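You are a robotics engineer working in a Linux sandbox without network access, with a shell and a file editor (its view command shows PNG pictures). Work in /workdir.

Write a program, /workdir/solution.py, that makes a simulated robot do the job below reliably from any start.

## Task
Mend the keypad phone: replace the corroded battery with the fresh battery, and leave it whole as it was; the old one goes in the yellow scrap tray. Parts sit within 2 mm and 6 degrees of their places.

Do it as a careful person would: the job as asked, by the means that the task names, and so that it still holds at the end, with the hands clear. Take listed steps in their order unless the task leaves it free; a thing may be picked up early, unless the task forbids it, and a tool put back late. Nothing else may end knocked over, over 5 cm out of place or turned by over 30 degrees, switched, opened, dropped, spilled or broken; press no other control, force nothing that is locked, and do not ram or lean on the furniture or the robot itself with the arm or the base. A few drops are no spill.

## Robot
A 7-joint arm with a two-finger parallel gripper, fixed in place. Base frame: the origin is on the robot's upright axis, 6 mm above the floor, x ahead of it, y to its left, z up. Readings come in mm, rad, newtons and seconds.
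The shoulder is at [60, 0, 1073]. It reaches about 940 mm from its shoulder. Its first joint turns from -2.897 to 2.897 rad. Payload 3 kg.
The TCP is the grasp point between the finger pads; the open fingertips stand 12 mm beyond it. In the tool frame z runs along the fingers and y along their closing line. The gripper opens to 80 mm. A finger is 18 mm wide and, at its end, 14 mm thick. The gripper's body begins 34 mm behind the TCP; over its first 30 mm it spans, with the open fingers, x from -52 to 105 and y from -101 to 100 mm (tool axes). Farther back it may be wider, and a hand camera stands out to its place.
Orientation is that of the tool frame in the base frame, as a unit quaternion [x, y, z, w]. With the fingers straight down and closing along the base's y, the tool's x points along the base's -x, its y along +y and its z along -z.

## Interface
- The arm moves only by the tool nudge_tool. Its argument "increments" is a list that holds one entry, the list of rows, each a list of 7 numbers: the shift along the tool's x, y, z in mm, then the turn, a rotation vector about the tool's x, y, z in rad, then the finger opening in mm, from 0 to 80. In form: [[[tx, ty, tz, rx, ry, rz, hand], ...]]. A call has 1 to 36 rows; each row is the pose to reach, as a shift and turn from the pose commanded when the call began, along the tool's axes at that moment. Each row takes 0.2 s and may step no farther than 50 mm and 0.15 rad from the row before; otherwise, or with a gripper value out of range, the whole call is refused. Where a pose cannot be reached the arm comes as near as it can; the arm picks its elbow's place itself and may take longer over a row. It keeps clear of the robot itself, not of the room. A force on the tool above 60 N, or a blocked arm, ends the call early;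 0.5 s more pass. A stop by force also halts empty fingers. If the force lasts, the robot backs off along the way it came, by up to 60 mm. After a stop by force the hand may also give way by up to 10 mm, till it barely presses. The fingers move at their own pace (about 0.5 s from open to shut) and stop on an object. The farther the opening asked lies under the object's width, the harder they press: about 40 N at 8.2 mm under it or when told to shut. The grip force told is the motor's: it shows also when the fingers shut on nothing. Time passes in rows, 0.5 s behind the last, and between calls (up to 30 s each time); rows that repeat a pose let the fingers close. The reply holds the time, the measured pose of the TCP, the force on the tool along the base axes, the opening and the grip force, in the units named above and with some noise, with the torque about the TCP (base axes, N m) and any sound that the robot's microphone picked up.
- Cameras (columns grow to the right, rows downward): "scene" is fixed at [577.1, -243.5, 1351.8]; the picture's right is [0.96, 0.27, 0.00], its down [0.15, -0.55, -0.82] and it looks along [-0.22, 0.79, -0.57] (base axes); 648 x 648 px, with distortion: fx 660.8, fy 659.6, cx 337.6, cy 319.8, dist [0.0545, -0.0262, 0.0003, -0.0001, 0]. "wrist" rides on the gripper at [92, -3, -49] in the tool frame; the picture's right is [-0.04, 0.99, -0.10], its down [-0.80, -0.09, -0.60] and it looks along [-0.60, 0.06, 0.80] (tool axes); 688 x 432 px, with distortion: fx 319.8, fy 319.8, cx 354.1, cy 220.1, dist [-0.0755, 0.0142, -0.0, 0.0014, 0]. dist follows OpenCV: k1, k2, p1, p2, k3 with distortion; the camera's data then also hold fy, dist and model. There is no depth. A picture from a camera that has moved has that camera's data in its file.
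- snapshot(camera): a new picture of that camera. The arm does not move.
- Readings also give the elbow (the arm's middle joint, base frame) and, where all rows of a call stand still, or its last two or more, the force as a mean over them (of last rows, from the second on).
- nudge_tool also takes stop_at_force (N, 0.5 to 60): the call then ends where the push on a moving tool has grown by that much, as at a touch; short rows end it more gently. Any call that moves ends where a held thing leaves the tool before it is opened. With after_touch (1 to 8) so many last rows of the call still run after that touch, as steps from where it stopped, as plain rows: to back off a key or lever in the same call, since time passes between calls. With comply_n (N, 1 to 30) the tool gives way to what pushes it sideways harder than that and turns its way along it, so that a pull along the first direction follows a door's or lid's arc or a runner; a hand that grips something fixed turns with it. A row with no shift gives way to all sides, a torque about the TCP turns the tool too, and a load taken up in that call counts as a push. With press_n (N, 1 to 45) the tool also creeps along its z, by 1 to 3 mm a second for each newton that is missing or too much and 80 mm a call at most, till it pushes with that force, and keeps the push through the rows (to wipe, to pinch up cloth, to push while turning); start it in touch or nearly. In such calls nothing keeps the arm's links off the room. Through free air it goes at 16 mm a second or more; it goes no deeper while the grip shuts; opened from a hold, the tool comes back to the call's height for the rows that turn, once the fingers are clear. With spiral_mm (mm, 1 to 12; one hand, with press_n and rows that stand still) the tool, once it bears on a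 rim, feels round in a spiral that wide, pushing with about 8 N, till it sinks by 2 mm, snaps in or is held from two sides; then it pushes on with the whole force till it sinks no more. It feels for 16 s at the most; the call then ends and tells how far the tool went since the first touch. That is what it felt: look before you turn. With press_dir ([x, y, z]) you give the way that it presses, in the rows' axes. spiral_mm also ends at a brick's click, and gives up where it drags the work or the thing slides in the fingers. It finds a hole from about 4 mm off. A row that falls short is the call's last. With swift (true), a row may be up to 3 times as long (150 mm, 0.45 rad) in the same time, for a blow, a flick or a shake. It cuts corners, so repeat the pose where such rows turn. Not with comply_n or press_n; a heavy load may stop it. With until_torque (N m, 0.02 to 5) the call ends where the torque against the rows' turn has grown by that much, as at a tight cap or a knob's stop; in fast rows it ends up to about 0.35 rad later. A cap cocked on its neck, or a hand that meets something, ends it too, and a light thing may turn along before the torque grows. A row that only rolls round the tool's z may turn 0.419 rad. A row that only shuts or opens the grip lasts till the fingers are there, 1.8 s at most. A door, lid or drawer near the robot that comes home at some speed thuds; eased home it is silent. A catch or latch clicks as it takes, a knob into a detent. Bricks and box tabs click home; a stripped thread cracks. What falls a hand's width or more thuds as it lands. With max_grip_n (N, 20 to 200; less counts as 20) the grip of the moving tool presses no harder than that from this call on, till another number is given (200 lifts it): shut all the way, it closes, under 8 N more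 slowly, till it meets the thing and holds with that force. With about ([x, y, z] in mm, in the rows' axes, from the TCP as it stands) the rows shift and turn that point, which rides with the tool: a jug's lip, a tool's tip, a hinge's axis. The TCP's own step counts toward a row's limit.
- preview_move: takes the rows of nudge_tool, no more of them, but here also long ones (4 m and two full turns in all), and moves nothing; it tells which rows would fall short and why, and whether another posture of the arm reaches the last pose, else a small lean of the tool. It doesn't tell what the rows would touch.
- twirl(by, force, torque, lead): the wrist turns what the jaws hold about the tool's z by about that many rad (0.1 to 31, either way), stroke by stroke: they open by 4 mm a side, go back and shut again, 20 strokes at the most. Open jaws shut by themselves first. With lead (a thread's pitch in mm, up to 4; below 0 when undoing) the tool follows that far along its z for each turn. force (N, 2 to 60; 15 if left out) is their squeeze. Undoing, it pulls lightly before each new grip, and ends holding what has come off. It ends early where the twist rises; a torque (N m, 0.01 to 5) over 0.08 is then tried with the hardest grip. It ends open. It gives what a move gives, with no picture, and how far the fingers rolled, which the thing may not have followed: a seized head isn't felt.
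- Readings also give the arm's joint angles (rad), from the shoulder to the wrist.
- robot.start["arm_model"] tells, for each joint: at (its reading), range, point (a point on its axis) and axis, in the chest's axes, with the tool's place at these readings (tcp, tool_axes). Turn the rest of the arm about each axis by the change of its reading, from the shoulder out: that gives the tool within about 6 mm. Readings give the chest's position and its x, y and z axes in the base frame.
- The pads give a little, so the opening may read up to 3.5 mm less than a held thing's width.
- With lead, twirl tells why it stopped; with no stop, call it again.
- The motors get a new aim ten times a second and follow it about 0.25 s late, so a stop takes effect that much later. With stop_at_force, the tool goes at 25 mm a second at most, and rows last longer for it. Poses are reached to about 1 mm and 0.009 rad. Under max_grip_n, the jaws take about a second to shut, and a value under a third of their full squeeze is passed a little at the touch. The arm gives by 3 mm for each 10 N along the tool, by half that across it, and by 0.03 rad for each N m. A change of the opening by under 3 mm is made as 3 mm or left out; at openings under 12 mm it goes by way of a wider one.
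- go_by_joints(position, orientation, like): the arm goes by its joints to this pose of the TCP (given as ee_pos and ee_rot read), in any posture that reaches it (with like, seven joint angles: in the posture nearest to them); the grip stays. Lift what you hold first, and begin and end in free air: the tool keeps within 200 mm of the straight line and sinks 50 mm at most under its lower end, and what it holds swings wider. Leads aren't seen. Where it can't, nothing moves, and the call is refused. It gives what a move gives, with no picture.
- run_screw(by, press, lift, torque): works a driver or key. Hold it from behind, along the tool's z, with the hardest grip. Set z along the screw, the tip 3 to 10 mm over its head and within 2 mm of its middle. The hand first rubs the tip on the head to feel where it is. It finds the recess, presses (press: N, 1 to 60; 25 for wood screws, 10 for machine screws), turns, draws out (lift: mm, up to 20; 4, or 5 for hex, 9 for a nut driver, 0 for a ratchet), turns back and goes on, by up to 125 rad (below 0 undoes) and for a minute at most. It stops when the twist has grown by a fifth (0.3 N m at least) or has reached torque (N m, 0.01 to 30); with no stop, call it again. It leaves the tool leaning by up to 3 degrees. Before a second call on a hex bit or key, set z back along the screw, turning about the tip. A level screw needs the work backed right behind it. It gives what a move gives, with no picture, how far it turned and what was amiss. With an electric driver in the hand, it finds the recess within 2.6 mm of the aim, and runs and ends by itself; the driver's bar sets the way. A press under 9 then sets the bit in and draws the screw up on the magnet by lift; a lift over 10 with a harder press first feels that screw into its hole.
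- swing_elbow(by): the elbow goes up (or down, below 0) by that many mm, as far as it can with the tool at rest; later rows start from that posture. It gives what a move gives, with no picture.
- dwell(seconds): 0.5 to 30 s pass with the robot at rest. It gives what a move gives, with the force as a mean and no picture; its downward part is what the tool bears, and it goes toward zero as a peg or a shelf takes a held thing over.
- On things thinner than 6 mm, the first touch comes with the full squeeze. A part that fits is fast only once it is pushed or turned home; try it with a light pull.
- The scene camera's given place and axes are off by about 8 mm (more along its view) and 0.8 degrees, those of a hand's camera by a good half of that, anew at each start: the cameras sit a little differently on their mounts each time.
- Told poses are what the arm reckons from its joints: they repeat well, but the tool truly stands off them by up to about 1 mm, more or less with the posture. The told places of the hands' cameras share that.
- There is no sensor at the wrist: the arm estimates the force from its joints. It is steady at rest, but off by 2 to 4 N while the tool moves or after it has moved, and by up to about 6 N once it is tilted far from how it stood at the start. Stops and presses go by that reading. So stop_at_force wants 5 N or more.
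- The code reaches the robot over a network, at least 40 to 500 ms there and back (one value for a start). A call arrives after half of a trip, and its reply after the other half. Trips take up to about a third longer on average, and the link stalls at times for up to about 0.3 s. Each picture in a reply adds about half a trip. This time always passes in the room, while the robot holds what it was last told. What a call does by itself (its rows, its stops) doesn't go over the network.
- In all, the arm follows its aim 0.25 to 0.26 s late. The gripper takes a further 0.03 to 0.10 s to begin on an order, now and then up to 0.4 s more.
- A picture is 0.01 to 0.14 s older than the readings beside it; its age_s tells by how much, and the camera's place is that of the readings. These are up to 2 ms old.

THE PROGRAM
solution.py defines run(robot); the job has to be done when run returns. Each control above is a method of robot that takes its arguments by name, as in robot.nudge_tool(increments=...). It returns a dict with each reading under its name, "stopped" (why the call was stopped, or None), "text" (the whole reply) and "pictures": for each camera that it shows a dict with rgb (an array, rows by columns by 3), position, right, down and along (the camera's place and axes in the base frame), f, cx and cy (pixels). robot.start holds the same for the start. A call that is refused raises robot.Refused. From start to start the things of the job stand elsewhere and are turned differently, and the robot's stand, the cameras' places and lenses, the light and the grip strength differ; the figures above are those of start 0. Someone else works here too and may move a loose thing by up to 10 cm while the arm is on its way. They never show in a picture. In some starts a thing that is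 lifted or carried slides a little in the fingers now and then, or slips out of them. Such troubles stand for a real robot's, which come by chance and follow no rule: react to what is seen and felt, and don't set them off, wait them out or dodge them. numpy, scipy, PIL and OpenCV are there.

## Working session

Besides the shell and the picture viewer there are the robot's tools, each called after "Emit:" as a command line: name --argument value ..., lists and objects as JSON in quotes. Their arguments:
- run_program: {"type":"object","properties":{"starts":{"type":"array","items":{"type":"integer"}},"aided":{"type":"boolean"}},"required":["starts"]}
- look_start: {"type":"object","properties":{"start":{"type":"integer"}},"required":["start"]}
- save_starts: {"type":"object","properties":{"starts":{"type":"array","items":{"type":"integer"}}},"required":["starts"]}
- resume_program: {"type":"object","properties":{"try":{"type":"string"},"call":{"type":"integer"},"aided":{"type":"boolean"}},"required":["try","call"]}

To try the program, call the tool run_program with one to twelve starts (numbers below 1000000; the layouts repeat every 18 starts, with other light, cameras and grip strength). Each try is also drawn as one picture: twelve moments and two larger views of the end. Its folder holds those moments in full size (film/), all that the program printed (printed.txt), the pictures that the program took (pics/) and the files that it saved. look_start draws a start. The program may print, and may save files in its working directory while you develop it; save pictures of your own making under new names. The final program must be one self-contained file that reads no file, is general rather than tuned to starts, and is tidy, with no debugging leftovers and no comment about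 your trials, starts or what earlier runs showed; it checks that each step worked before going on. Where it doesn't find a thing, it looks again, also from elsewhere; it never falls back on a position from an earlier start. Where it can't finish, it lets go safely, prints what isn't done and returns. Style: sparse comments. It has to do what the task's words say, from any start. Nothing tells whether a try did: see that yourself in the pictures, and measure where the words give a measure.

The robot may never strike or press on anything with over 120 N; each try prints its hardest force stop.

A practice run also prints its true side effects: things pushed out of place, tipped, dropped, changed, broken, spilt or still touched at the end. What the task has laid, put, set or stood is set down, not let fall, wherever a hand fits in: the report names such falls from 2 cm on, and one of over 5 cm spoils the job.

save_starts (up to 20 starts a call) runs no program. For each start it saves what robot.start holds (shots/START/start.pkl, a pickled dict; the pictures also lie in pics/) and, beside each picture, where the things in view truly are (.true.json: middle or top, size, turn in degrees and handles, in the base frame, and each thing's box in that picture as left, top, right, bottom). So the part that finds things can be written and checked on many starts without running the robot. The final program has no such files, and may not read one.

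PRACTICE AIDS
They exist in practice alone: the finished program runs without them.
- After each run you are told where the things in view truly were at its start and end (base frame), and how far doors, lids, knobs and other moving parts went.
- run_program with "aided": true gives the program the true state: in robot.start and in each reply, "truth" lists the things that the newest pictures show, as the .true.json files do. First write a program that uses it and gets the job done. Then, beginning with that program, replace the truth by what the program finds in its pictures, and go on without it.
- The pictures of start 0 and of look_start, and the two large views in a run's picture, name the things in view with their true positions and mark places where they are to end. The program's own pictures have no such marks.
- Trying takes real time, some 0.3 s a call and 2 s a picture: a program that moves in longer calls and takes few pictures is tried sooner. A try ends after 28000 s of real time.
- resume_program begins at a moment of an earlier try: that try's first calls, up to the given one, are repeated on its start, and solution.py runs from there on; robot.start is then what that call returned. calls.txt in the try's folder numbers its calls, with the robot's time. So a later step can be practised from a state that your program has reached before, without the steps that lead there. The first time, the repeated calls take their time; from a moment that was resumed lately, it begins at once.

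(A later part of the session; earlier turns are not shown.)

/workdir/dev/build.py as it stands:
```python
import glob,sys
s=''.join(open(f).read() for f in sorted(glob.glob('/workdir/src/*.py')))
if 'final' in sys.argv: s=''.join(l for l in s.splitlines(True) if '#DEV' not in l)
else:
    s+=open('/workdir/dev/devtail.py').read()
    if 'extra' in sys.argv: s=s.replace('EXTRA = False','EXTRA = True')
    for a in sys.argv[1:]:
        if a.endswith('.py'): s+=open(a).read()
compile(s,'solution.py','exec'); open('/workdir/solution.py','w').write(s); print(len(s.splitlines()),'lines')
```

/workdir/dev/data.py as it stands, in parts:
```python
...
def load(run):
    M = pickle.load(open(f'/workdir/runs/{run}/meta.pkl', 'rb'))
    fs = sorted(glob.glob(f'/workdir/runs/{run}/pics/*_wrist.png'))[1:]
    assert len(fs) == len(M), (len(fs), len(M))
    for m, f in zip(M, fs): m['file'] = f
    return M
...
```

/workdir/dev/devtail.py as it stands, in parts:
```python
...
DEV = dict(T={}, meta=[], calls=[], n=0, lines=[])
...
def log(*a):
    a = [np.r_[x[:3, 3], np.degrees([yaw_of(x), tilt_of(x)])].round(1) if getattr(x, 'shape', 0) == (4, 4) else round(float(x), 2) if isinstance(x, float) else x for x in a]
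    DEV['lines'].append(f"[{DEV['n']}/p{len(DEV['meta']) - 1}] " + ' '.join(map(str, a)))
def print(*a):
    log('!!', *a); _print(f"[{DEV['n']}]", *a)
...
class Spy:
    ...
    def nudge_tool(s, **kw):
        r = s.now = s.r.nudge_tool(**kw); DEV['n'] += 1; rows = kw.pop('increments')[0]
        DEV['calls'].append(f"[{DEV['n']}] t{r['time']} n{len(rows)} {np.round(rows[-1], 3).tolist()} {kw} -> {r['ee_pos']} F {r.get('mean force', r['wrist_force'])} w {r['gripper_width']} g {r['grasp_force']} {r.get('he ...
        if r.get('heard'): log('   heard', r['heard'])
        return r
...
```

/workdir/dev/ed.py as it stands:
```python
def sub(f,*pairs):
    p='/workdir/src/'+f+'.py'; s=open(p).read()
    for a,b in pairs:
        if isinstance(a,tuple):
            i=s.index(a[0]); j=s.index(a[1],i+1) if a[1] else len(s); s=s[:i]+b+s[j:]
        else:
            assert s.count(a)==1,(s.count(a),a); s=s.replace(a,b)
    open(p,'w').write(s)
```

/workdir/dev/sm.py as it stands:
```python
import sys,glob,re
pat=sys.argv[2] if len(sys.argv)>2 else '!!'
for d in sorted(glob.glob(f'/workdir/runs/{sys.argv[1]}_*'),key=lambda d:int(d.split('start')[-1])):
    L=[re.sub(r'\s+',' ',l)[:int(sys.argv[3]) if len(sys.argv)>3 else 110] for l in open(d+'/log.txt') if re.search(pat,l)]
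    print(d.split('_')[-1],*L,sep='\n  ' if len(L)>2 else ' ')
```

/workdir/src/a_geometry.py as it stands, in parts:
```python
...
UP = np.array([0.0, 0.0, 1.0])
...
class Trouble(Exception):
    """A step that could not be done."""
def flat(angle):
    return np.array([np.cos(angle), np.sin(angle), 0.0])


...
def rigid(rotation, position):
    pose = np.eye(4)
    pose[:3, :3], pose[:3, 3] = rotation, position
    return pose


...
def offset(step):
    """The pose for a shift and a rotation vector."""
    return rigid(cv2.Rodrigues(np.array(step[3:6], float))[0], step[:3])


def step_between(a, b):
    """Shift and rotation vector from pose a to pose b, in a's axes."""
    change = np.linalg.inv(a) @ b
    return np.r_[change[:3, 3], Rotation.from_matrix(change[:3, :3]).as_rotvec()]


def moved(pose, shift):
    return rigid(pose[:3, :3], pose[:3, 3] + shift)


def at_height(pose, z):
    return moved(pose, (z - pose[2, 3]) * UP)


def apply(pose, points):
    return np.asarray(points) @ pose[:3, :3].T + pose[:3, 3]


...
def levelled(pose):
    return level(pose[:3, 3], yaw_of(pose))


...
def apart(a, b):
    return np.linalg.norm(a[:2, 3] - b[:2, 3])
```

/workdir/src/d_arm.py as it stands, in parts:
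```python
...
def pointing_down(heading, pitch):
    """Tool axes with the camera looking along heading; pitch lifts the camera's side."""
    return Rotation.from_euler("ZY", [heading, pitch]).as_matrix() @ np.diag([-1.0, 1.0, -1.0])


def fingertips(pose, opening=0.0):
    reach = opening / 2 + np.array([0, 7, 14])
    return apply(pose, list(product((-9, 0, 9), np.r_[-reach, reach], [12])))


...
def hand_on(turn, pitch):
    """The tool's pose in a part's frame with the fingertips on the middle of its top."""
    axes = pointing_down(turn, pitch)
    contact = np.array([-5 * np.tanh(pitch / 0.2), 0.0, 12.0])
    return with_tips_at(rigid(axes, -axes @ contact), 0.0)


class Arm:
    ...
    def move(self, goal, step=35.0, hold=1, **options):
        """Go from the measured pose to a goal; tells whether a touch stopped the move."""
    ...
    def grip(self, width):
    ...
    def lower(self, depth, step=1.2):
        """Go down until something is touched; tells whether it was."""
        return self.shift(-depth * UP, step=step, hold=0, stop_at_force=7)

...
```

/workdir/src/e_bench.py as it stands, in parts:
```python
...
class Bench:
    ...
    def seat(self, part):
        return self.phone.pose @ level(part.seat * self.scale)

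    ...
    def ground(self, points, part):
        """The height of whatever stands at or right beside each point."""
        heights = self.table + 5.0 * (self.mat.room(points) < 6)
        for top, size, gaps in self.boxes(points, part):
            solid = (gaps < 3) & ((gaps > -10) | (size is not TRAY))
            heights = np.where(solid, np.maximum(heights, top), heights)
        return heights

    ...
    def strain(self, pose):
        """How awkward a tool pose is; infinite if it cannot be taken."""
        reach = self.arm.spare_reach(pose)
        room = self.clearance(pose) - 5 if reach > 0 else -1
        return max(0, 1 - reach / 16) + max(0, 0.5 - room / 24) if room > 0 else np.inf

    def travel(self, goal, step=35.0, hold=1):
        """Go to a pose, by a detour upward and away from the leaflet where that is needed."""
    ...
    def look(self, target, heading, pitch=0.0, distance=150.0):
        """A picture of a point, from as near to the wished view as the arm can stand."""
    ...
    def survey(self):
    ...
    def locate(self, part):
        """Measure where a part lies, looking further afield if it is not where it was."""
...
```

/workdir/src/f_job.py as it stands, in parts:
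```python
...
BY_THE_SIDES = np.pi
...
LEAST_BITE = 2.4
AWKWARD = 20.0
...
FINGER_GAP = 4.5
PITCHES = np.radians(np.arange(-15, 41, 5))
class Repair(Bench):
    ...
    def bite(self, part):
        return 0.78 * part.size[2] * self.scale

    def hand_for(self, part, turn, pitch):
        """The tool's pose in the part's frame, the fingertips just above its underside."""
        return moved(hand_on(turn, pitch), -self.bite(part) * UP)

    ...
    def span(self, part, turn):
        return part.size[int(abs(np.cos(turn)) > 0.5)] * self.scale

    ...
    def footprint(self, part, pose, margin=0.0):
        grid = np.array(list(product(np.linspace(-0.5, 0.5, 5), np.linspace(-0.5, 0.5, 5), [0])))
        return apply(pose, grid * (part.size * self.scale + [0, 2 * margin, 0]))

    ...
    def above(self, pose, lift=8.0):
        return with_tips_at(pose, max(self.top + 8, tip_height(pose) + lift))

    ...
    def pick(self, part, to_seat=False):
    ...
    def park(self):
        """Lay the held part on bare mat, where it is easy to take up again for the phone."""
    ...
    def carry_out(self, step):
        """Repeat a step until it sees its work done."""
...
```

Emit:
run_program --starts '[1008,1009,1010,1011,1012,1013,1014,1015,1016,1017]' --aided true

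```text
start 1008: the program ran to its end; ended at 475 s after 270 calls; force stops 0; side effects: none; picture: runs/034_start1008/film.png
truly, at the start (base frame, mm): fresh battery middle [299.0, 505.0, 753.0], turned -53.0 degrees; red keypad phone middle [436.0, 491.0, 758.0], turned -52.0 degrees; battery cover middle [427.0, 502.0, 762.0], turned -52.0 degrees; scrap top [570.0, 325.0, 738.0], turned -47.0 degrees; battery rest middle [300.0, 500.0, 742.0], turned -54.0 degrees
truly, at the end (base frame, mm): red keypad phone middle [436.0, 491.0, 758.0], turned -52.0 degrees; battery cover middle [427.0, 502.0, 762.0], turned -52.0 degrees; corroded battery middle [553.0, 343.0, 741.0], turned -50.0 degrees; scrap top [570.0, 325.0, 738.0], turned -47.0 degrees; battery rest middle [248.0, 549.0, 742.0], turned -39.0 degrees; leaflet middle [662.0, 529.0, 867.0], turned -48.0 degrees; yellow scrap tray middle [570.0, 325.0, 747.0], turned -47.0 degrees
[36] Trouble: the part slipped out of the fingers.
[65] Trouble: the part slipped out of the fingers.
[89] Trouble: the part slipped out of the fingers.
[111] Trouble: the fresh battery lay awkwardly and had to be pushed aside.
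[186] Trouble: the cover lay awkwardly and had to be pushed aside.
[200] Trouble: the cover lay awkwardly and had to be pushed aside.
[214] Trouble: the cover lay awkwardly and had to be pushed aside.
[270] The phone is mended.
calls 270 pics 65 cpu 26

start 1009: the program ran to its end; ended at 460 s after 296 calls; force stops 0; side effects: none; picture: runs/034_start1009/film.png
truly, at the start (base frame, mm): fresh battery middle [201.0, 851.0, 754.0], turned -42.0 degrees; red keypad phone middle [277.0, 631.0, 762.0], turned -39.0 degrees; battery cover middle [265.0, 641.0, 766.0], turned -39.0 degrees; scrap top [443.0, 489.0, 741.0], turned -37.0 degrees; yellow scrap tray middle [443.0, 489.0, 749.0], turned -37.0 degrees; eye cup middle [499.0, 317.0, 745.0], turned -52.0 degrees
truly, at the end (base frame, mm): red keypad phone middle [277.0, 631.0, 762.0], turned -39.0 degrees; battery cover middle [265.0, 641.0, 766.0], turned -39.0 degrees; corroded battery middle [441.0, 491.0, 743.0], turned -40.0 degrees; scrap top [443.0, 489.0, 741.0], turned -37.0 degrees; yellow scrap tray middle [443.0, 489.0, 749.0], turned -37.0 degrees; battery rest middle [199.0, 849.0, 744.0], turned -29.0 degrees; leaflet middle [488.0, 848.0, 869.0], turned -35.0 degrees; eye cup middle [499.0, 317.0, 745.0], turned -52.0 degrees
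[36] Trouble: the part slipped out of the fingers.
[89] Trouble: the part slipped out of the fingers.
[115] Trouble: the part slipped out of the fingers.
[239] Trouble: the cover lay awkwardly and had to be pushed aside.
[296] The phone is mended.
calls 296 pics 62 cpu 20

start 1010: the program ran to its end; ended at 505 s after 301 calls; force stops 0; side effects: none; picture: runs/034_start1010/film.png
truly, at the start (base frame, mm): fresh battery middle [839.0, -311.0, 754.0], turned 157.0 degrees; red keypad phone middle [696.0, -407.0, 760.0], turned -141.0 degrees; battery cover middle [707.0, -398.0, 764.0], turned -141.0 degrees; scrap top [527.0, -501.0, 740.0], turned -152.0 degrees; eye cup middle [319.0, -612.0, 745.0], turned 168.0 degrees; yellow scrap tray middle [527.0, -501.0, 748.0], turned -152.0 degrees; eye cup middle [243.0, -691.0, 745.0], turned -119.0 degrees; optical head middle [367.0, -739.0, 807.0], turned 174.0 degrees; stop collar middle [163.0, -674.0, 743.0], turned -108.0 degrees
truly, at the end (base frame, mm): red keypad phone middle [696.0, -407.0, 760.0], turned -141.0 degrees; battery cover middle [707.0, -398.0, 764.0], turned -141.0 degrees; corroded battery middle [549.0, -491.0, 742.0], turned -148.0 degrees; scrap top [527.0, -501.0, 740.0], turned -152.0 degrees; battery rest middle [836.0, -309.0, 744.0], turned -170.0 degrees; yellow scrap tray middle [527.0, -501.0, 748.0], turned -152.0 degrees; leaflet middle [746.0, -653.0, 869.0], turned -140.0 degrees
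[104] Trouble: the part slipped out of the fingers.
[154] Trouble: the part slipped out of the fingers.
[226] Trouble: the cover lay awkwardly and had to be pushed aside.
[246] Trouble: the part slipped out of the fingers.
[301] The phone is mended.
calls 301 pics 52 cpu 12

start 1011: the program ran to its end; ended at 390 s after 267 calls; force stops 0; side effects: none; picture: runs/034_start1011/film.png
truly, at the start (base frame, mm): fresh battery middle [53.0, 694.0, 763.0], turned 100.0 degrees; red keypad phone middle [216.0, 635.0, 770.0], turned -44.0 degrees; battery cover middle [207.0, 644.0, 773.0], turned -44.0 degrees; scrap top [347.0, 461.0, 750.0], turned -57.0 degrees; battery rest middle [50.0, 699.0, 753.0], turned -83.0 degrees
truly, at the end (base frame, mm): red keypad phone middle [216.0, 635.0, 770.0], turned -44.0 degrees; battery cover middle [207.0, 644.0, 773.0], turned -44.0 degrees; corroded battery middle [345.0, 463.0, 753.0], turned -30.0 degrees; scrap top [348.0, 460.0, 750.0], turned -57.0 degrees; leaflet middle [296.0, 795.0, 879.0], turned -39.0 degrees; battery rest middle [50.0, 699.0, 753.0], turned -83.0 degrees; yellow scrap tray middle [348.0, 460.0, 759.0], turned -57.0 degrees
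[63] Trouble: the part slipped out of the fingers.
[85] Trouble: the part slipped out of the fingers.
[136] Trouble: the part slipped out of the fingers.
[238] Trouble: the part slipped out of the fingers.
[267] The phone is mended.
calls 267 pics 62 cpu 16

start 1012: the program ran to its end; ended at 354 s after 238 calls; force stops 0; side effects: none; picture: runs/034_start1012/film.png
truly, at the start (base frame, mm): fresh battery middle [182.0, 770.0, 751.0], turned -47.0 degrees; red keypad phone middle [330.0, 639.0, 758.0], turned -43.0 degrees; battery cover middle [320.0, 649.0, 761.0], turned -43.0 degrees; scrap top [446.0, 493.0, 737.0], turned -38.0 degrees; yellow scrap tray middle [446.0, 493.0, 745.0], turned -38.0 degrees
truly, at the end (base frame, mm): red keypad phone middle [330.0, 639.0, 758.0], turned -43.0 degrees; battery cover middle [320.0, 649.0, 761.0], turned -43.0 degrees; corroded battery middle [444.0, 492.0, 740.0], turned -100.0 degrees; scrap top [446.0, 492.0, 737.0], turned -37.0 degrees; yellow scrap tray middle [446.0, 492.0, 745.0], turned -37.0 degrees; battery rest middle [184.0, 765.0, 741.0], turned -40.0 degrees; leaflet middle [478.0, 844.0, 866.0], turned -27.0 degrees
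[36] Trouble: the part slipped out of the fingers.
[61] Trouble: the part slipped out of the fingers.
[77] Trouble: the corroded battery lay awkwardly and had to be pushed aside.
[126] Trouble: the part slipped out of the fingers.
[190] Trouble: the cover lay awkwardly and had to be pushed aside.
[238] The phone is mended.
calls 238 pics 58 cpu 18

start 1013: the program ran to its end; ended at 487 s after 344 calls; force stops 0; side effects: none; picture: runs/034_start1013/film.png
truly, at the start (base frame, mm): fresh battery middle [393.0, 574.0, 760.0], turned -22.0 degrees; red keypad phone middle [275.0, 702.0, 767.0], turned -41.0 degrees; battery cover middle [264.0, 711.0, 770.0], turned -41.0 degrees; scrap top [55.0, 772.0, 747.0], turned -67.0 degrees; yellow scrap tray middle [55.0, 772.0, 755.0], turned -67.0 degrees
truly, at the end (base frame, mm): red keypad phone middle [275.0, 702.0, 767.0], turned -41.0 degrees; battery cover middle [264.0, 711.0, 770.0], turned -41.0 degrees; corroded battery middle [54.0, 775.0, 749.0], turned -70.0 degrees; scrap top [55.0, 772.0, 747.0], turned -67.0 degrees; yellow scrap tray middle [55.0, 772.0, 755.0], turned -67.0 degrees; battery rest middle [397.0, 577.0, 750.0], turned -26.0 degrees; leaflet middle [503.0, 821.0, 875.0], turned -54.0 degrees
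[68] Trouble: the part slipped out of the fingers.
[123] Trouble: the part slipped out of the fingers.
[192] Trouble: the part slipped out of the fingers.
[206] Trouble: the cover lay awkwardly and had to be pushed aside.
[220] Trouble: the cover lay awkwardly and had to be pushed aside.
[234] Trouble: the cover lay awkwardly and had to be pushed aside.
[248] Trouble: the cover lay awkwardly and had to be pushed aside.
[260] Trouble: a finger finds no room beside the cover.
[273] Trouble: a finger finds no room beside the cover.
[287] Trouble: the cover lay awkwardly and had to be pushed aside.
[344] The phone is mended.
calls 344 pics 78 cpu 26

start 1014: the program ran to its end; ended at 281 s after 218 calls; force stops 0; side effects: none; picture: runs/034_start1014/film.png
truly, at the start (base frame, mm): fresh battery middle [38.0, 675.0, 750.0], turned -24.0 degrees; red keypad phone middle [276.0, 645.0, 757.0], turned -42.0 degrees; battery cover middle [265.0, 654.0, 761.0], turned -42.0 degrees; scrap top [421.0, 485.0, 737.0], turned -54.0 degrees; yellow scrap tray middle [421.0, 485.0, 746.0], turned -54.0 degrees; eye cup middle [503.0, 249.0, 742.0], turned -64.0 degrees; eye cup middle [550.0, 189.0, 742.0], turned -20.0 degrees
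truly, at the end (base frame, mm): red keypad phone middle [276.0, 645.0, 757.0], turned -42.0 degrees; battery cover middle [265.0, 654.0, 761.0], turned -42.0 degrees; corroded battery middle [421.0, 487.0, 740.0], turned -51.0 degrees; scrap top [422.0, 485.0, 737.0], turned -54.0 degrees; battery rest middle [39.0, 680.0, 740.0], turned -40.0 degrees; yellow scrap tray middle [422.0, 485.0, 746.0], turned -54.0 degrees; leaflet middle [517.0, 840.0, 866.0], turned -37.0 degrees
[94] Trouble: the part slipped out of the fingers.
[114] Trouble: the part slipped out of the fingers.
[218] The phone is mended.
calls 218 pics 50 cpu 12

start 1015: the program ran to its end; ended at 386 s after 300 calls; force stops 0; side effects: none; picture: runs/034_start1015/film.png
truly, at the start (base frame, mm): fresh battery middle [599.0, 395.0, 763.0], turned 115.0 degrees; red keypad phone middle [470.0, 558.0, 772.0], turned -51.0 degrees; battery cover middle [460.0, 570.0, 776.0], turned -51.0 degrees; scrap top [305.0, 671.0, 750.0], turned 131.0 degrees; eye cup middle [664.0, 180.0, 755.0], turned -30.0 degrees; eye cup middle [728.0, 73.0, 755.0], turned -86.0 degrees; optical head middle [772.0, 167.0, 818.0], turned -47.0 degrees; stop collar middle [774.0, 11.0, 753.0], turned -12.0 degrees; battery rest middle [601.0, 391.0, 753.0], turned 110.0 degrees
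truly, at the end (base frame, mm): red keypad phone middle [470.0, 558.0, 772.0], turned -51.0 degrees; battery cover middle [460.0, 570.0, 776.0], turned -51.0 degrees; corroded battery middle [304.0, 675.0, 753.0], turned -50.0 degrees; scrap top [304.0, 673.0, 750.0], turned 131.0 degrees; yellow scrap tray middle [304.0, 673.0, 759.0], turned 131.0 degrees; battery rest middle [601.0, 391.0, 753.0], turned 110.0 degrees; leaflet middle [721.0, 621.0, 879.0], turned -52.0 degrees
[75] Trouble: the part slipped out of the fingers.
[95] Trouble: the part slipped out of the fingers.
[124] Trouble: the part slipped out of the fingers.
[175] Trouble: the part slipped out of the fingers.
[235] Trouble: the cover lay awkwardly and had to be pushed aside.
[300] The phone is mended.
calls 300 pics 59 cpu 15

start 1016: the program ran to its end; ended at 396 s after 250 calls; force stops 0; side effects: none; picture: runs/034_start1016/film.png
truly, at the start (base frame, mm): fresh battery middle [454.0, 589.0, 761.0], turned 145.0 degrees; red keypad phone middle [285.0, 712.0, 768.0], turned -38.0 degrees; battery cover middle [274.0, 721.0, 771.0], turned -38.0 degrees; scrap top [96.0, 742.0, 748.0], turned -14.0 degrees
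truly, at the end (base frame, mm): red keypad phone middle [285.0, 712.0, 768.0], turned -38.0 degrees; battery cover middle [274.0, 721.0, 771.0], turned -38.0 degrees; corroded battery middle [111.0, 745.0, 750.0], turned -10.0 degrees; scrap top [95.0, 742.0, 748.0], turned -14.0 degrees; yellow scrap tray middle [95.0, 742.0, 757.0], turned -14.0 degrees; battery rest middle [455.0, 584.0, 751.0], turned -50.0 degrees; leaflet middle [462.0, 865.0, 876.0], turned -49.0 degrees; eye cup middle [506.0, 363.0, 753.0], turned -74.0 degrees
[36] Trouble: the part slipped out of the fingers.
[64] Trouble: the part slipped out of the fingers.
[112] Trouble: the corroded battery lay awkwardly and had to be pushed aside.
[136] Trouble: the part slipped out of the fingers.
[250] The phone is mended.
calls 250 pics 65 cpu 31

start 1017: the program ran to its end; ended at 319 s after 244 calls; force stops 0; side effects: none; picture: runs/034_start1017/film.png
truly, at the start (base frame, mm): fresh battery middle [41.0, 552.0, 754.0], turned 107.0 degrees; red keypad phone middle [270.0, 558.0, 762.0], turned -40.0 degrees; battery cover middle [258.0, 568.0, 765.0], turned -40.0 degrees; scrap top [432.0, 403.0, 741.0], turned -44.0 degrees; battery rest middle [39.0, 557.0, 744.0], turned -58.0 degrees
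truly, at the end (base frame, mm): red keypad phone middle [270.0, 558.0, 762.0], turned -40.0 degrees; battery cover middle [258.0, 568.0, 765.0], turned -40.0 degrees; corroded battery middle [430.0, 403.0, 744.0], turned -100.0 degrees; scrap top [432.0, 403.0, 741.0], turned -44.0 degrees; leaflet middle [394.0, 668.0, 870.0], turned -42.0 degrees; battery rest middle [39.0, 557.0, 744.0], turned -58.0 degrees; yellow scrap tray middle [432.0, 403.0, 750.0], turned -44.0 degrees; eye cup middle [481.0, 236.0, 745.0], turned -29.0 degrees
[118] Trouble: the part slipped out of the fingers.
[183] Trouble: the part slipped out of the fingers.
[197] Trouble: the cover lay awkwardly and had to be pushed aside.
[244] The phone is mended.
calls 244 pics 54 cpu 15
```

```bash
cd /workdir/dev && python3 - <<'E'
from data import *
M=load('034_start1008'); last=None
for k,m in enumerate(M):
    t=m['truth']; c=tuple(tuple(t[n]['centre'][:2]) if n in t else None for n in ('battery rest','fresh battery','battery cover'))
    if c!=last: print(k,m['tag'],c)
    last=c
E
cd ../runs; for s in 1008 1013; do echo $s; grep -E 'off seat|slide|touch|grasp|descent' 034_start$s/log.txt | awk -F'[][/]' '$2>=100 && $2<=300' | tr -s ' ' | cut -c1-110 | head -42; done; grep -E 'match|located|!!' 034_start1016/log.txt | awk -F'[][/]' '$2>=64 && $2<=112' | tr -s ' ' | cut -c1-110; cd ../dev; python3 data.py 3 0.7 034_start1008:27,30,43,46,49,52 034_start1013:53,56,59,63 034_start1016:19,20
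```

```text
0 3c ((300.0, 500.0), (299.0, 505.0), (427.0, 502.0))
11 40c ((300.0, 500.0), (299.0, 505.0), (379.0, 446.0))
26 93c ((300.0, 500.0), (353.0, 526.0), (379.0, 446.0))
33 115c ((300.0, 500.0), (353.0, 554.0), (379.0, 446.0))
37 136c ((300.0, 500.0), (302.0, 643.0), (379.0, 446.0))
41 148c ((300.0, 500.0), (429.0, 498.0), (379.0, 446.0))
42 151c ((300.0, 500.0), (430.0, 499.0), (379.0, 446.0))
49 190c ((286.0, 511.0), (430.0, 499.0), (358.0, 464.0))
52 204c ((267.0, 530.0), (430.0, 499.0), (343.0, 488.0))
55 218c ((248.0, 548.0), (430.0, 499.0), (328.0, 512.0))
59 234c ((248.0, 549.0), (430.0, 499.0), (427.0, 502.0))
60 243c ((248.0, 549.0), (430.0, 499.0), (428.0, 501.0))
61 264c ((248.0, 549.0), (430.0, 499.0), (427.0, 502.0))
1008
[105/p32] off seat [-70.58 -44.06 -14.86 -20.31 -24.13 134.14]
[105/p32] grasp fresh battery [90. 0.] 4.0 183.02 19.16
[105/p32] slide fresh battery 0.73 0.0 [80. 0. 0.] [-44.29 -0. 8.27 0. -3.14 -0. ] 10.46
[109/p32] touch [ 0.3 -0.13 -0.28] None
[119/p35] off seat [-91.11 -26.29 -23.73 0. 0. 135.03]
[119/p35] grasp fresh battery [ 0. 40.] 6.07 21.99 9.23
[123/p36] descent False -0.01
[140/p39] off seat [-192.02 -11.07 -23.95 0. 0. -0.28]
[140/p39] grasp fresh battery [180. 0.] 0.0 106.39 35.67
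[144/p40] descent False 0.09
[174/p45] off seat [-0.03 0.2 0.26 0. 0. -0.17]
[180/p48] off seat [ 14.43 -72.84 -23.66 0. 0. -0.6 ]
[180/p48] grasp cover [180. 0.] 20.0 231.82 17.15
[180/p48] slide cover 7.59 180.0 [-34.3 -6.95 0. ] [57.87 3.77 6.81 3.13 0.31 0. ] 2.0
[184/p48] touch [-0.38 -0.01 -0.21] None
[194/p51] off seat [-12.92 -78.17 -23.76 0. 0. 1.03]
[194/p51] grasp cover [180. 0.] 20.0 234.01 17.04
[194/p51] slide cover 14.06 180.0 [-34.3 6.95 0. ] [57.87 -3.77 6.91 3.13 -0.31 0. ] 2.0
[198/p51] touch [-0.5 0.09 0.89] None
[208/p54] off seat [-41.53 -74.82 -23.71 0. 0. 4.32]
[208/p54] grasp cover [180. 0.] 20.0 226.11 17.1
[208/p54] slide cover 19.42 180.0 [-34.3 6.95 0. ] [57.87 -3.77 6.86 3.13 -0.31 0. ] 2.0
[212/p54] touch [-0.76 0.65 0.29] None
[222/p57] off seat [-69.44 -71.44 -23.42 0. 0. 3.16]
[222/p57] grasp cover [180. 0.] 20.0 212.63 17.38
[226/p58] descent False 0.37
[268/p63] off seat [-0.01 -0.19 0.31 0. 0. -0.06]
1013
[105/p27] grasp corroded battery [180. 0.] 0.0 20.18 28.25
[111/p30] off seat [183.99 -19.24 -8.96 0. 0. 19.04]
[111/p30] grasp fresh battery [180. 0.] 0.0 132.2 39.87
[115/p31] descent False -0.06
[131/p34] off seat [48.6 -6.2 7.84 0. 0. 6. ]
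[131/p34] grasp fresh battery [180. 0.] 0.0 85.27 47.96
[135/p35] descent False -0.06
[174/p40] off seat [-0.01 0.16 0.71 0. 0. -0.15]
[180/p43] off seat [ 0.74 -108.88 -23.18 0. 0. -0.18]
[180/p43] grasp cover [180. 0.] 0.0 151.14 17.64
[184/p44] descent False 0.19
[200/p47] off seat [ -5.7 -44.84 -10.59 21.72 -2.64 -0.17]
[200/p47] grasp cover [180. 0.] 20.24 146.38 11.17
[200/p47] slide cover 5.23 180.0 [-95. 0. 0.] [58.14 -5.57 2.3 3.14 -0. 0. ] 10.42
[204/p47] touch [ 71.29 -62.64 0.52] stopped in row 2: the force on the tool changed by as much as was asked; 
[214/p50] off seat [ -5.41 -45.28 -8.31 19.54 -3.73 -0.07]
[214/p50] grasp cover [180. -5.] 0.22 147.88 19.02
[214/p50] slide cover 12.23 180.0 [-95. 0. 0.] [58.13 -5.65 0.02 3.14 -0. 0. ] 10.42
[218/p50] touch [ 45.5 -40.08 0.52] stopped in row 10: the force on the tool changed by as much as was asked; 
[228/p53] off seat [-32.29 -47.57 -12.98 29.83 -0.56 -0.9 ]
[228/p53] grasp cover [ 0. -15.] inf -20.34 -11.19
[228/p53] slide cover 1.33 270.0 [ 16.13 -78.36 0. ] [-9.89 38.43 20.34 1.98 2.44 0. ] 26.07
[232/p53] touch [-0.33 0.14 -0.83] None
[242/p56] off seat [-23.97 -62.48 -17.96 12.47 -1.51 4.52]
[242/p56] grasp cover [180. 0.] 20.0 132.89 21.82
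[242/p56] slide cover 1.25 180.0 [-63.7 -12.91 0. ] [57.68 3.77 9.67 3.13 0.31 0. ] 10.42
[246/p56] touch [-0.24 -0.21 -0.08] None
[256/p59] off seat [-80.79 -70.33 -18.37 12.78 0.7 3.63]
[256/p59] grasp cover [180. 0.] 0.39 113.35 7.52
[260/p60] descent False 3.05
[269/p63] off seat [-80.73 -70.07 -18.52 12.55 0.92 3.6 ]
[269/p63] grasp cover [180. 0.] 3.39 112.95 7.67
[273/p64] descent False 2.99
[281/p67] off seat [-80.57 -70.26 -18.37 12.87 1.17 3.58]
[281/p67] grasp cover [ 0. 20.] 5.18 14.43 11.93
[281/p67] slide cover 0.41 270.0 [ -0.15 -50. 0. ] [ 0.13 41.3 1.66 2.22 2.22 0. ] 2.0
[285/p67] touch [ 0.24 -0.25 -0.26] None
[295/p70] off seat [ -78.05 -111.16 -23.36 0. 0. 3.54]
[295/p70] grasp cover [180. 0.] 0.0 112.28 17.47
[299/p71] descent False -0.14
[64/p17] !! Trouble: the part slipped out of the fingers.
[68/p18] located scrap tray [ 91.6 744. 760.1 170. 0. ] ('truth', [-4.4, 2.0, -8.9], -14.0, 0)
[70/p19] match corroded battery 1 [ 172.4 725.9 773.6 -127.2 63.4] 0.56 0.01
[70/p19] match corroded battery 1 [153.3 820.4 754.5 7.1 0. ] 0.12 0.57
[74/p21] match corroded battery 1 [ 295.9 683.3 778.2 -124.2 22.1] 0.48 0.5
[74/p21] match corroded battery 1 [ 175.1 730.5 774.3 -104.2 30. ] 0.59 0.32
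[74/p21] match corroded battery 1 [149.3 810.6 755.3 -7. 16.5] 0.31 0.39
[76/p22] match corroded battery 1 [179.1 733.8 750.5 -20. 0. ] 0.62 0.66
[76/p22] match corroded battery 1 [314.8 691.6 746.4 -38.4 11.1] 0.67 0.36
[76/p22] match corroded battery 1 [209.6 717.4 769.7 71.4 0. ] 0.31 0.57
[76/p22] match corroded battery 1 [179. 733.9 750.4 -20. 0. ] 0.65 0.66
[76/p22] match corroded battery 1 [178.7 734. 750. 160. 0. ] 0.64 0.03
[80/p24] match corroded battery 3 [180.9 730.9 756.4 -17.6 0. ] 0.47 0.76
[80/p24] match corroded battery 1 [177.8 731.6 750.3 -15.3 12.7] 0.81 0.59
[80/p24] match corroded battery 1 [180. 731. 751. 165.1 0. ] 0.75 0.18
[80/p24] match corroded battery 3 [180.9 730.9 756.6 -17.7 0. ] 0.51 0.76
[84/p26] match corroded battery 1 [ 310.6 685.6 766.6 -120.2 25.2] 0.45 0.44
[84/p26] match corroded battery 1 [ 174.3 726. 778.3 -104.1 34.2] 0.68 0.08
[84/p26] match corroded battery 1 [155.9 817.6 744.1 -1.3 19.6] 0.33 0.41
[86/p27] match corroded battery 1 [177.2 735.8 750.5 -21.7 0. ] 0.57 0.66
[86/p27] match corroded battery 1 [203.8 715.6 761. 56.3 9.1] 0.32 0.5
[86/p27] match corroded battery 1 [315.2 694.1 746.6 -37.3 9.9] 0.7 0.36
[86/p27] match corroded battery 1 [179.3 734.8 750.6 -21.4 0. ] 0.6 0.64
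[86/p27] match corroded battery 1 [178.2 733.8 752.5 158.1 13.7] 0.63 0.03
[90/p29] match corroded battery 3 [180.5 730.4 758.8 -16.8 9.7] 0.47 0.87
[90/p29] match corroded battery 1 [182.3 729.7 753.8 -13.8 26.3] 0.79 0.92
[90/p29] match corroded battery 1 [182.6 729.6 755.5 165.9 22. ] 0.7 0.18
[90/p29] match corroded battery 3 [181.1 730.3 759.7 -17.5 0. ] 0.54 0.74
[94/p31] match corroded battery 1 [ 176.9 733.6 779.7 -105.8 17.5] 0.63 0.25
[94/p31] match corroded battery 1 [156.4 808.9 766.7 17.5 0. ] 0.18 0.45
[94/p31] match corroded battery 1 [ 88.3 910. 788.4 145.2 3. ] 0.45 0.0
[96/p32] match corroded battery 1 [ 60.1 789.6 758.2 47.6 13.6] 0.26 0.53
[96/p32] match corroded battery 1 [ 176.2 726. 758.1 -100.7 8.8] 0.56 0.35
[96/p32] match corroded battery 1 [332. 675.6 751. 146. 8.5] 0.69 0.13
[100/p34] match corroded battery 1 [183.2 730. 760.3 -18.5 7. ] 0.65 0.77
[100/p34] match corroded battery 1 [313. 690.2 748.7 -39.9 16.3] 0.62 0.34
[100/p34] match corroded battery 1 [208.6 719.7 765.9 72.5 0. ] 0.29 0.57
[100/p34] match corroded battery 1 [183. 730.2 760. -18.4 7.1] 0.65 0.77
[100/p34] match corroded battery 1 [181.6 730.5 758.8 161. 8. ] 0.6 0.08
[106/p36] match corroded battery 3 [182.4 729.9 761.6 -14.1 31.5] 0.84 0.99
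[106/p36] match corroded battery 1 [183.5 729.7 761.1 -13.8 36. ] 0.94 0.96
[106/p36] match corroded battery 1 [183.5 729.7 761. 166.3 36. ] 0.93 0.07
[106/p36] match corroded battery 3 [182.4 729.9 761.6 -14.1 31.5] 0.88 0.99
[106/p36] located corroded battery [182.4 729.9 761.6 -14.1 31.5] ('truth', [1.4, -0.1, -13.4], -14.0, 33)
[112/p36] !! Trouble: the corroded battery lay awkwardly and had to be pushed aside.
```

View /workdir/pics/m.png

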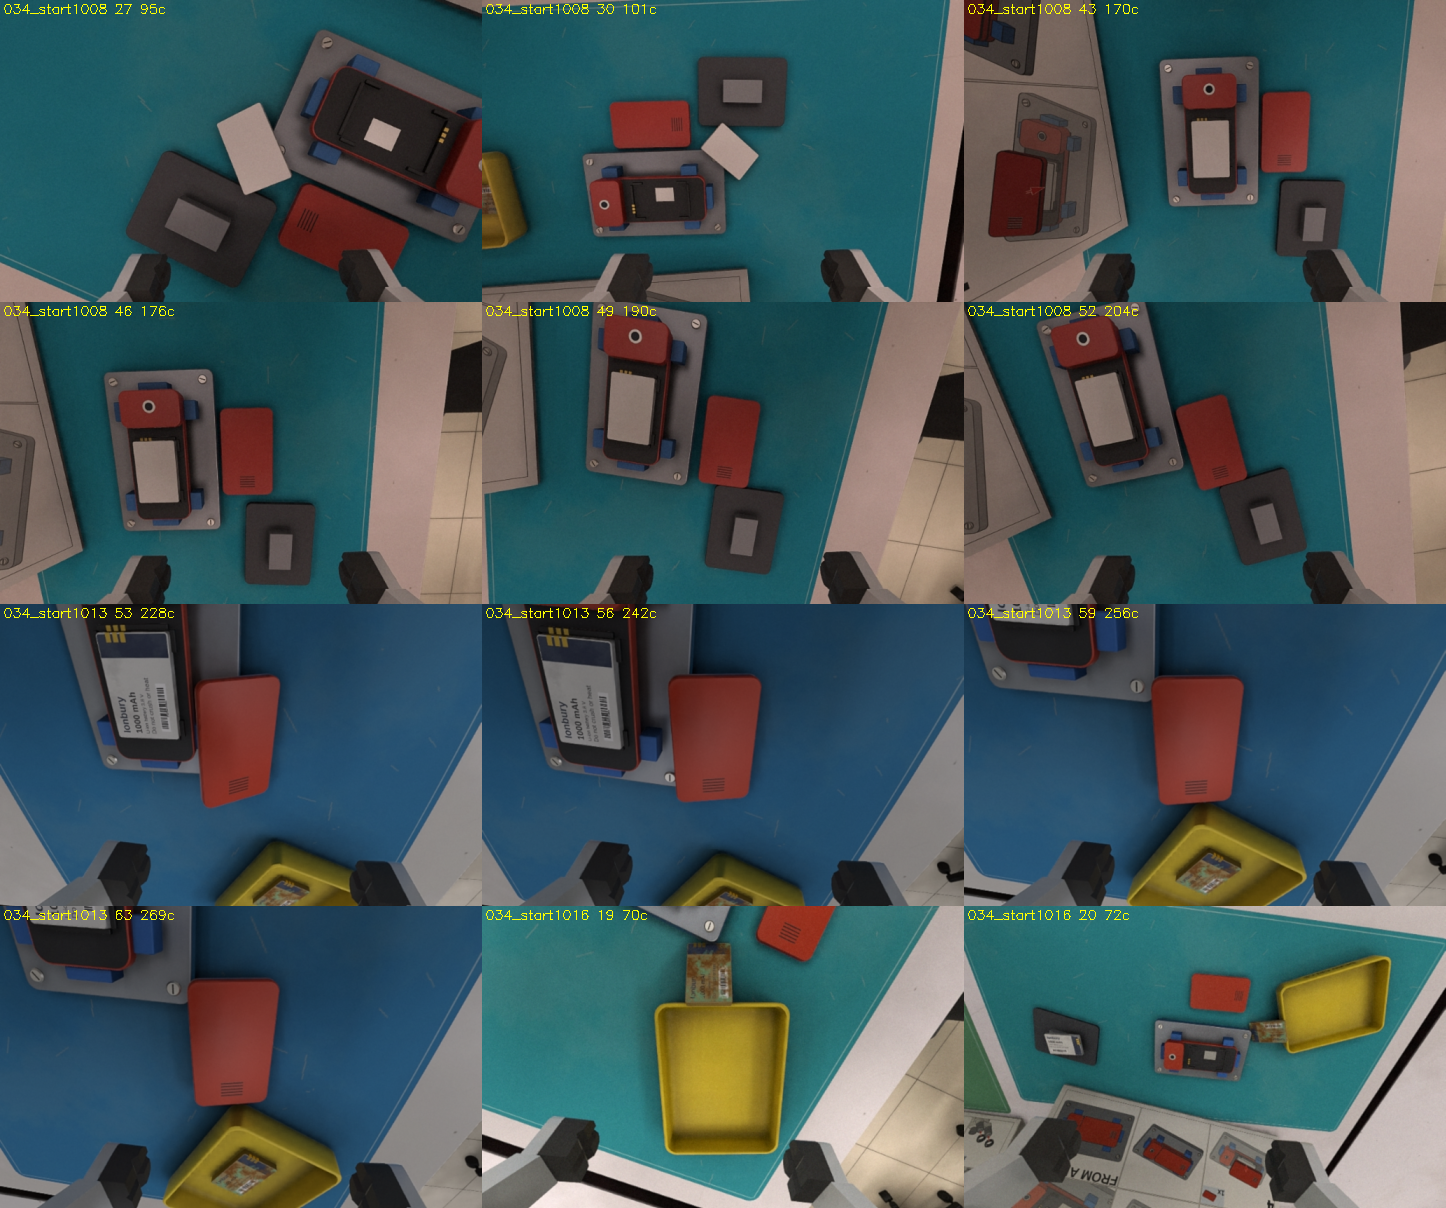

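```bash
cd /workdir/dev && cat > e16.py <<'E'
from ed import sub
sub('c_find',("    pose: np.ndarray = None\n\n\ndef soften","    pose: np.ndarray = None\n    overturned: bool = False\n\n\ndef soften"))
sub('d_arm',('''    def pull(self, bearing):''','''    def trip(self, sweep):
        """Let go in mid sweep, so that a part with its foot on the mat tips forward."""
        start, self.held_width, self.opening = self.pose, 0.0, self.width + 14
        rows = [[*map(float, step_between(start, moved(start, t * sweep))), self.opening * (t > 0.4)]
                for t in (0.2, 0.6, 1.0, 1.0, 1.0)]
        self.now = self.robot.nudge_tool(increments=[rows])

    def pull(self, bearing):'''))
sub('f_job',('''        return moved(hand_on(turn, pitch), -self.bite(part) * UP)
''','''        off_centre = 0.3 * self.span(part, turn + np.pi / 2) * part.overturned
        return moved(hand_on(turn, pitch), off_centre * flat(turn) - self.bite(part) * UP)

    def grasp_for(self, part, turn, pitch):
        """The tool's pose for a grasp; on a part that lies aslant the lower finger is raised a little."""
        pose = part.pose @ self.hand_for(part, turn, pitch)
        roll = 0.22 * pose[2, 1]
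        return moved(pose @ offset([0, 0, 0, roll, 0, 0]), abs(roll) * self.span(part, turn) / 2 * UP)
'''),
 (("            hand = self.hand_for(part, turn, pitch)\n            onward","        best = min((cost(*grasp)"),
'''            grasp = self.grasp_for(part, turn, pitch)
            tips = fingertips(grasp, self.span(part, turn) + 2 * FINGER_GAP)
            short = (self.ground(tips, part) - tips[:, 2]).max()
            total = self.strain(grasp) + 3 * self.failed_turns.count(turn)
            total += AWKWARD * (short > SHALLOW and not seated)
            if part.overturned:
                return total + 10 * (PITCHES[-1] - pitch) + abs(np.sin(turn))
            regrip = 4.0 if to_seat else 1.5
            onward = self.strain(self.seat(part) @ self.hand_for(part, turn, pitch)) if to_seat else 0.0
            return total + 2.5 * abs(pitch) + (min(onward, regrip) if turn == BY_THE_SIDES else regrip)

'''),
 ("LEAST_BITE = 2.4","SHALLOW = 1.7"),
 ("        if self.bite(part) - short < LEAST_BITE:","        if short > SHALLOW:"),
 ("        grasp = part.pose @ self.hand_for(part, turn, pitch)\n        arm.open","        grasp = self.grasp_for(part, turn, pitch)\n        arm.open"),
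 (("    def bite(self","    def hand_for"),""),
 ("        return moved(hand_on(turn, pitch), off_centre * flat(turn) - self.bite(part) * UP)","        depth = 0.78 * part.size[2] * self.scale\n        return moved(hand_on(turn, pitch), off_centre * flat(turn) - depth * UP)"),
 ('''    def line_up(self):''','''    def turn_over(self):
        """Stand the held part on its free end and tip it onto its other face."""
        arm, part = self.arm, self.held
        plans = []
        for x, y, heading in product(range(-240, 241, 20), range(-180, 181, 20), np.arange(12) * np.pi / 6):
            pose = self.mat.frame @ rigid(pointing_down(heading, 0.0), [x, y, 0])
            sweep = 70 * pose[:3, 0]
            room = self.room(apply(pose, [[t, 0, 0] for t in range(-20, 121, 20)]), part).min()
            for pitch in (-0.6, -0.5, -0.4) if room > part.size[1] else ():
                start = pose @ offset([0, 0, 0, 0, pitch, 0])
                start = moved(start, (self.table + 2 - self.footprint(part, start @ self.grip)[:, 2].min()) * UP)
                cost = self.strain(start) + self.strain(moved(start, sweep)) + 100 / room + 10 * pitch
                plans.append((cost + apart(start, arm.pose) / 300, start, sweep))
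        cost, start, sweep = min(plans, key=lambda plan: plan[0], default=(np.inf, None, None))
        if cost == np.inf:
            raise Trouble(f"there is no room to turn the {part.name} over")
        log('turn over', cost, start @ self.grip, start)  #DEV
        self.travel(moved(start, (self.top + 5 - self.table) * UP), step=25)
        arm.move(moved(start, 6 * UP), step=4, stop_at_force=8)
        arm.lower(16)
        arm.trip(sweep)
        part.pose, self.held = at_height(levelled(arm.pose), self.table + part.size[2]), None
        arm.move(self.above(arm.pose, lift=30), step=12)

    def line_up(self):'''),
 ("        if self.grip[0, 0] < 0.5 or self.strain(goal) == np.inf:\n            return self.park()",
  "        if part.overturned:\n            return self.turn_over()\n        if self.grip[0, 0] < 0.5 or abs(self.grip[1, 2]) > 0.02 or self.strain(goal) == np.inf:\n            return self.park()"))
E
python3 e16.py && cat > fliptest.py <<'E'

def _run(robot):
    r = Repair(robot); r.survey(); r.carry_out(r.take_off_cover)
    r.pick(r.old); r.park()
    for part in (r.old, r.fresh):
        if part is r.fresh: r.locate(part)
        part.overturned = True
        r.pick(part); r.turn_over()
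        r.look(part.pose[:3, 3], r.outward, 0.35, 170)
E
python3 build.py fliptest.py
```

```text
1539 lines
```

Emit:
run_program --starts '[1018,1019,1020]' --aided true

```text
start 1018: the program ran to its end; ended at 182 s after 107 calls; force stops 0; side effects: none; picture: runs/035_start1018/film.png
truly, at the start (base frame, mm): fresh battery middle [266.0, 663.0, 751.0], turned 86.0 degrees; red keypad phone middle [349.0, 532.0, 758.0], turned -46.0 degrees; battery cover middle [338.0, 543.0, 761.0], turned -46.0 degrees; scrap top [468.0, 372.0, 737.0], turned -27.0 degrees
truly, at the end (base frame, mm): fresh battery middle [155.0, 646.0, 736.0], turned 16.0 degrees; red keypad phone middle [349.0, 532.0, 758.0], turned -46.0 degrees; battery cover middle [251.0, 459.0, 737.0], turned -46.0 degrees; corroded battery middle [319.0, 361.0, 736.0], turned 134.0 degrees; scrap top [468.0, 372.0, 737.0], turned -27.0 degrees; battery rest middle [263.0, 660.0, 741.0], turned -66.0 degrees; leaflet middle [481.0, 683.0, 866.0], turned -42.0 degrees; yellow scrap tray middle [468.0, 372.0, 746.0], turned -27.0 degrees
calls 107 pics 23 cpu 8

start 1019: the program ran to its end; ended at 188 s after 106 calls; force stops 0; side effects: none; picture: runs/035_start1019/film.png
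truly, at the start (base frame, mm): fresh battery middle [5.0, 716.0, 756.0], turned 168.0 degrees; red keypad phone middle [230.0, 684.0, 763.0], turned -39.0 degrees; battery cover middle [218.0, 694.0, 766.0], turned -39.0 degrees; scrap top [358.0, 568.0, 741.0], turned -30.0 degrees; yellow scrap tray middle [358.0, 568.0, 749.0], turned -30.0 degrees; battery rest middle [9.0, 715.0, 745.0], turned -17.0 degrees; eye cup middle [444.0, 348.0, 745.0], turned -52.0 degrees
truly, at the end (base frame, mm): fresh battery middle [206.0, 520.0, 740.0], turned -39.0 degrees; red keypad phone middle [230.0, 684.0, 763.0], turned -39.0 degrees; battery cover middle [142.0, 601.0, 740.0], turned -39.0 degrees; corroded battery middle [115.0, 819.0, 740.0], turned 81.0 degrees; scrap top [358.0, 568.0, 741.0], turned -30.0 degrees; yellow scrap tray middle [358.0, 568.0, 749.0], turned -30.0 degrees; eye cup middle [444.0, 348.0, 745.0], turned -52.0 degrees; eye cup middle [507.0, 264.0, 745.0], turned -23.0 degrees; optical head middle [591.0, 376.0, 808.0], turned -23.0 degrees; leaflet middle [423.0, 830.0, 869.0], turned -34.0 degrees; battery rest middle [9.0, 715.0, 745.0], turned -17.0 degrees; stop collar middle [620.0, 263.0, 744.0], turned -42.0 degrees
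calls 106 pics 23 cpu 9

start 1020: the program ran to its end; ended at 184 s after 110 calls; force stops 0; side effects: none; picture: runs/035_start1020/film.png
truly, at the start (base frame, mm): fresh battery middle [533.0, 409.0, 757.0], turned 120.0 degrees; red keypad phone middle [410.0, 541.0, 763.0], turned -46.0 degrees; battery cover middle [401.0, 551.0, 767.0], turned -46.0 degrees; scrap top [238.0, 647.0, 744.0], turned -47.0 degrees; yellow scrap tray middle [238.0, 647.0, 752.0], turned -47.0 degrees
truly, at the end (base frame, mm): fresh battery middle [145.0, 615.0, 743.0], turned -46.0 degrees; red keypad phone middle [410.0, 541.0, 763.0], turned -46.0 degrees; battery cover middle [322.0, 475.0, 743.0], turned -46.0 degrees; corroded battery middle [403.0, 373.0, 743.0], turned 134.0 degrees; scrap top [238.0, 647.0, 744.0], turned -47.0 degrees; yellow scrap tray middle [238.0, 647.0, 752.0], turned -47.0 degrees; battery rest middle [531.0, 412.0, 747.0], turned -43.0 degrees; leaflet middle [620.0, 598.0, 873.0], turned -53.0 degrees
calls 110 pics 23 cpu 8
```

```bash
cd /workdir/dev && python3 sm.py 035 'turn over|grasp (co[r]|fr)|heard|!!' 150
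```

```text
start1018
  [30/p9] heard pop 
  [46/p13] grasp corroded battery [180. 0.] 0.0 186.74 34.0 
  [66/p15] grasp corroded battery [ 0. 30.] 2.09 62.78 8.63 
  [75/p16] turn over -2.54 [316.3 363.1 758. 134.1 58.6] [316.6 363.1 778.4 -46. 151.4] 
  [89/p20] grasp fresh battery [90. 40.] 1.0 108.97 16.9 
  [99/p21] turn over -1.8 [150.3 653.3 751.5 13.9 68.8] [151.9 648.9 768.7 -76. 151.4] 
start1019
  [27/p9] heard pop 
  [43/p13] grasp corroded battery [180. 0.] 0.0 87.69 39.65 
  [63/p15] grasp corroded battery [ 0. 20.] 4.7 3.66 6.45 
  [74/p16] turn over -1.87 [115.8 824.7 759. 80.7 48.9] [116.9 828.7 777.5 -99.3 151.4] 
  [88/p20] grasp fresh battery [180. 40.] 0.0 52.99 18.26 
  [98/p21] turn over -2.44 [215.9 514.4 764.8 -39.8 74.6] [219.3 512. 787.3 -39.3 145.6] 
start1020
  [30/p9] heard pop 
  [46/p13] grasp corroded battery [180. 0.] 0.0 149.93 35.44 
  [67/p15] grasp corroded battery [ 0. 35.] 1.28 71.15 7.03 
  [78/p16] turn over -3.3 [405.5 372.8 765.5 133.8 63.5] [407. 371.6 785.9 -46.1 151.4] 
  [92/p20] grasp fresh battery [180. 40.] 0.26 64.19 10.71 
  [102/p21] turn over -0.85 [153.1 606.8 767.2 -47. 74.7] [157. 602.9 788.1 -46.1 145.6] 
```

```bash
cd /workdir/dev && python3 data.py 3 0.6 035_start1018:17 035_start1019:17 035_start1020:17 035_start1018:22 035_start1019:22 035_start1020:22; tail -6 ../runs/035_start1019/moves.txt | cut -c1-220
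```

```text
[100] t175.2 n10 [18.549, -0.612, 27.309, -0.001, 0.002, -0.003, 0.0] {'stop_at_force': 8} -> [218.6, 511.9, 792.8] F [-0.4, -1.8, 1.1] w 33.9 g 36.2  
[101] t177.7 n14 [9.048, -0.036, 13.196, 0.0, -0.0, 0.0, 0.0] {'stop_at_force': 7} -> [219.1, 511.7, 787.1] F [-0.2, -2.1, 0.9] w 33.9 g 37.4  stopped in row 9: the force on the tool changed by as much as was asked; the 
[102] t179.4 n5 [57.732, -0.166, -39.585, 0.0, -0.0, 0.0, 47.9] {} -> [273.3, 467.3, 787.5] F [-1.0, 0.6, 0.88] w 47.9 g 0.0  
[103] t180.9 n4 [-16.965, 0.067, -24.742, 0.0, -0.0, 0.0, 47.9] {} -> [272.8, 467.4, 816.8] F [-1.1, -1.2, -0.8] w 47.9 g 0.1  
[104] t185.7 n20 [5.389, -19.447, -18.478, 0.204, 0.741, 1.605, 47.9] {} -> [296.3, 472.9, 829.9] F [-1.41, 0.01, -0.69] w 47.9 g 0.0  
[105] t187.2 n3 [0.0, -0.0, 0.0, 0.0, -0.0, -0.0, 80.0] {} -> [296.3, 472.9, 829.9] F [-1.3, 0.37, -0.75] w 79.8 g 0.0  
```

View /workdir/pics/m.png

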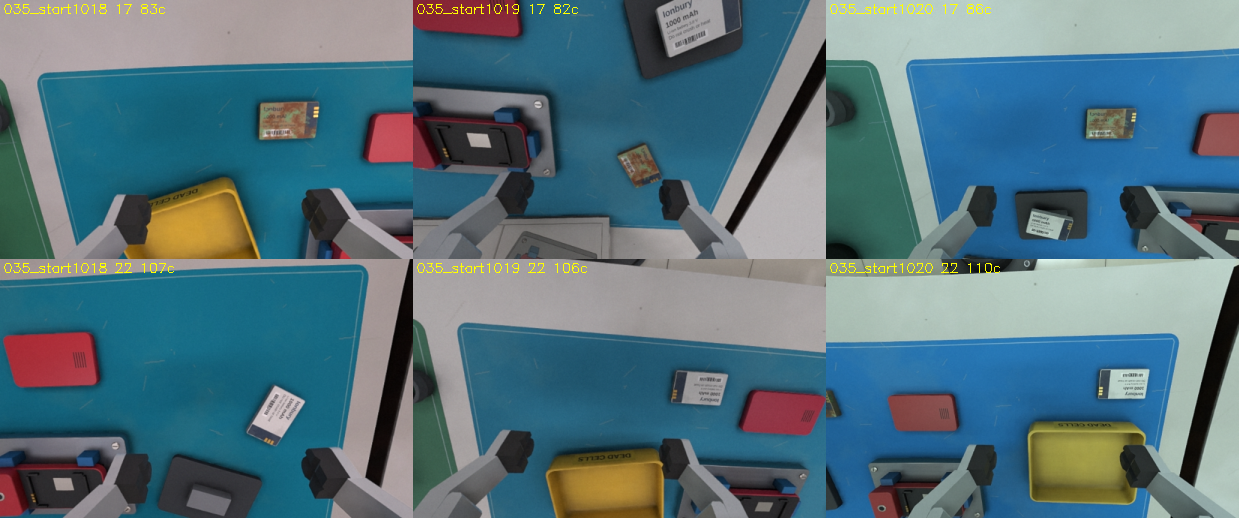

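```bash
cd /workdir/dev && python3 - <<'E'
from ed import sub
sub('d_arm',("self.opening * (t > 0.4)]","self.opening * (t == 1)]"),("(0.2, 0.6, 1.0, 1.0, 1.0)","(0.22, 0.7, 1, 1, 1)"))
sub('f_job',("sweep = 70 * pose","sweep = 100 * pose"),("range(-20, 121, 20)","range(0, 141, 20)"))
E
python3 build.py fliptest.py
```

```text
1539 lines
```

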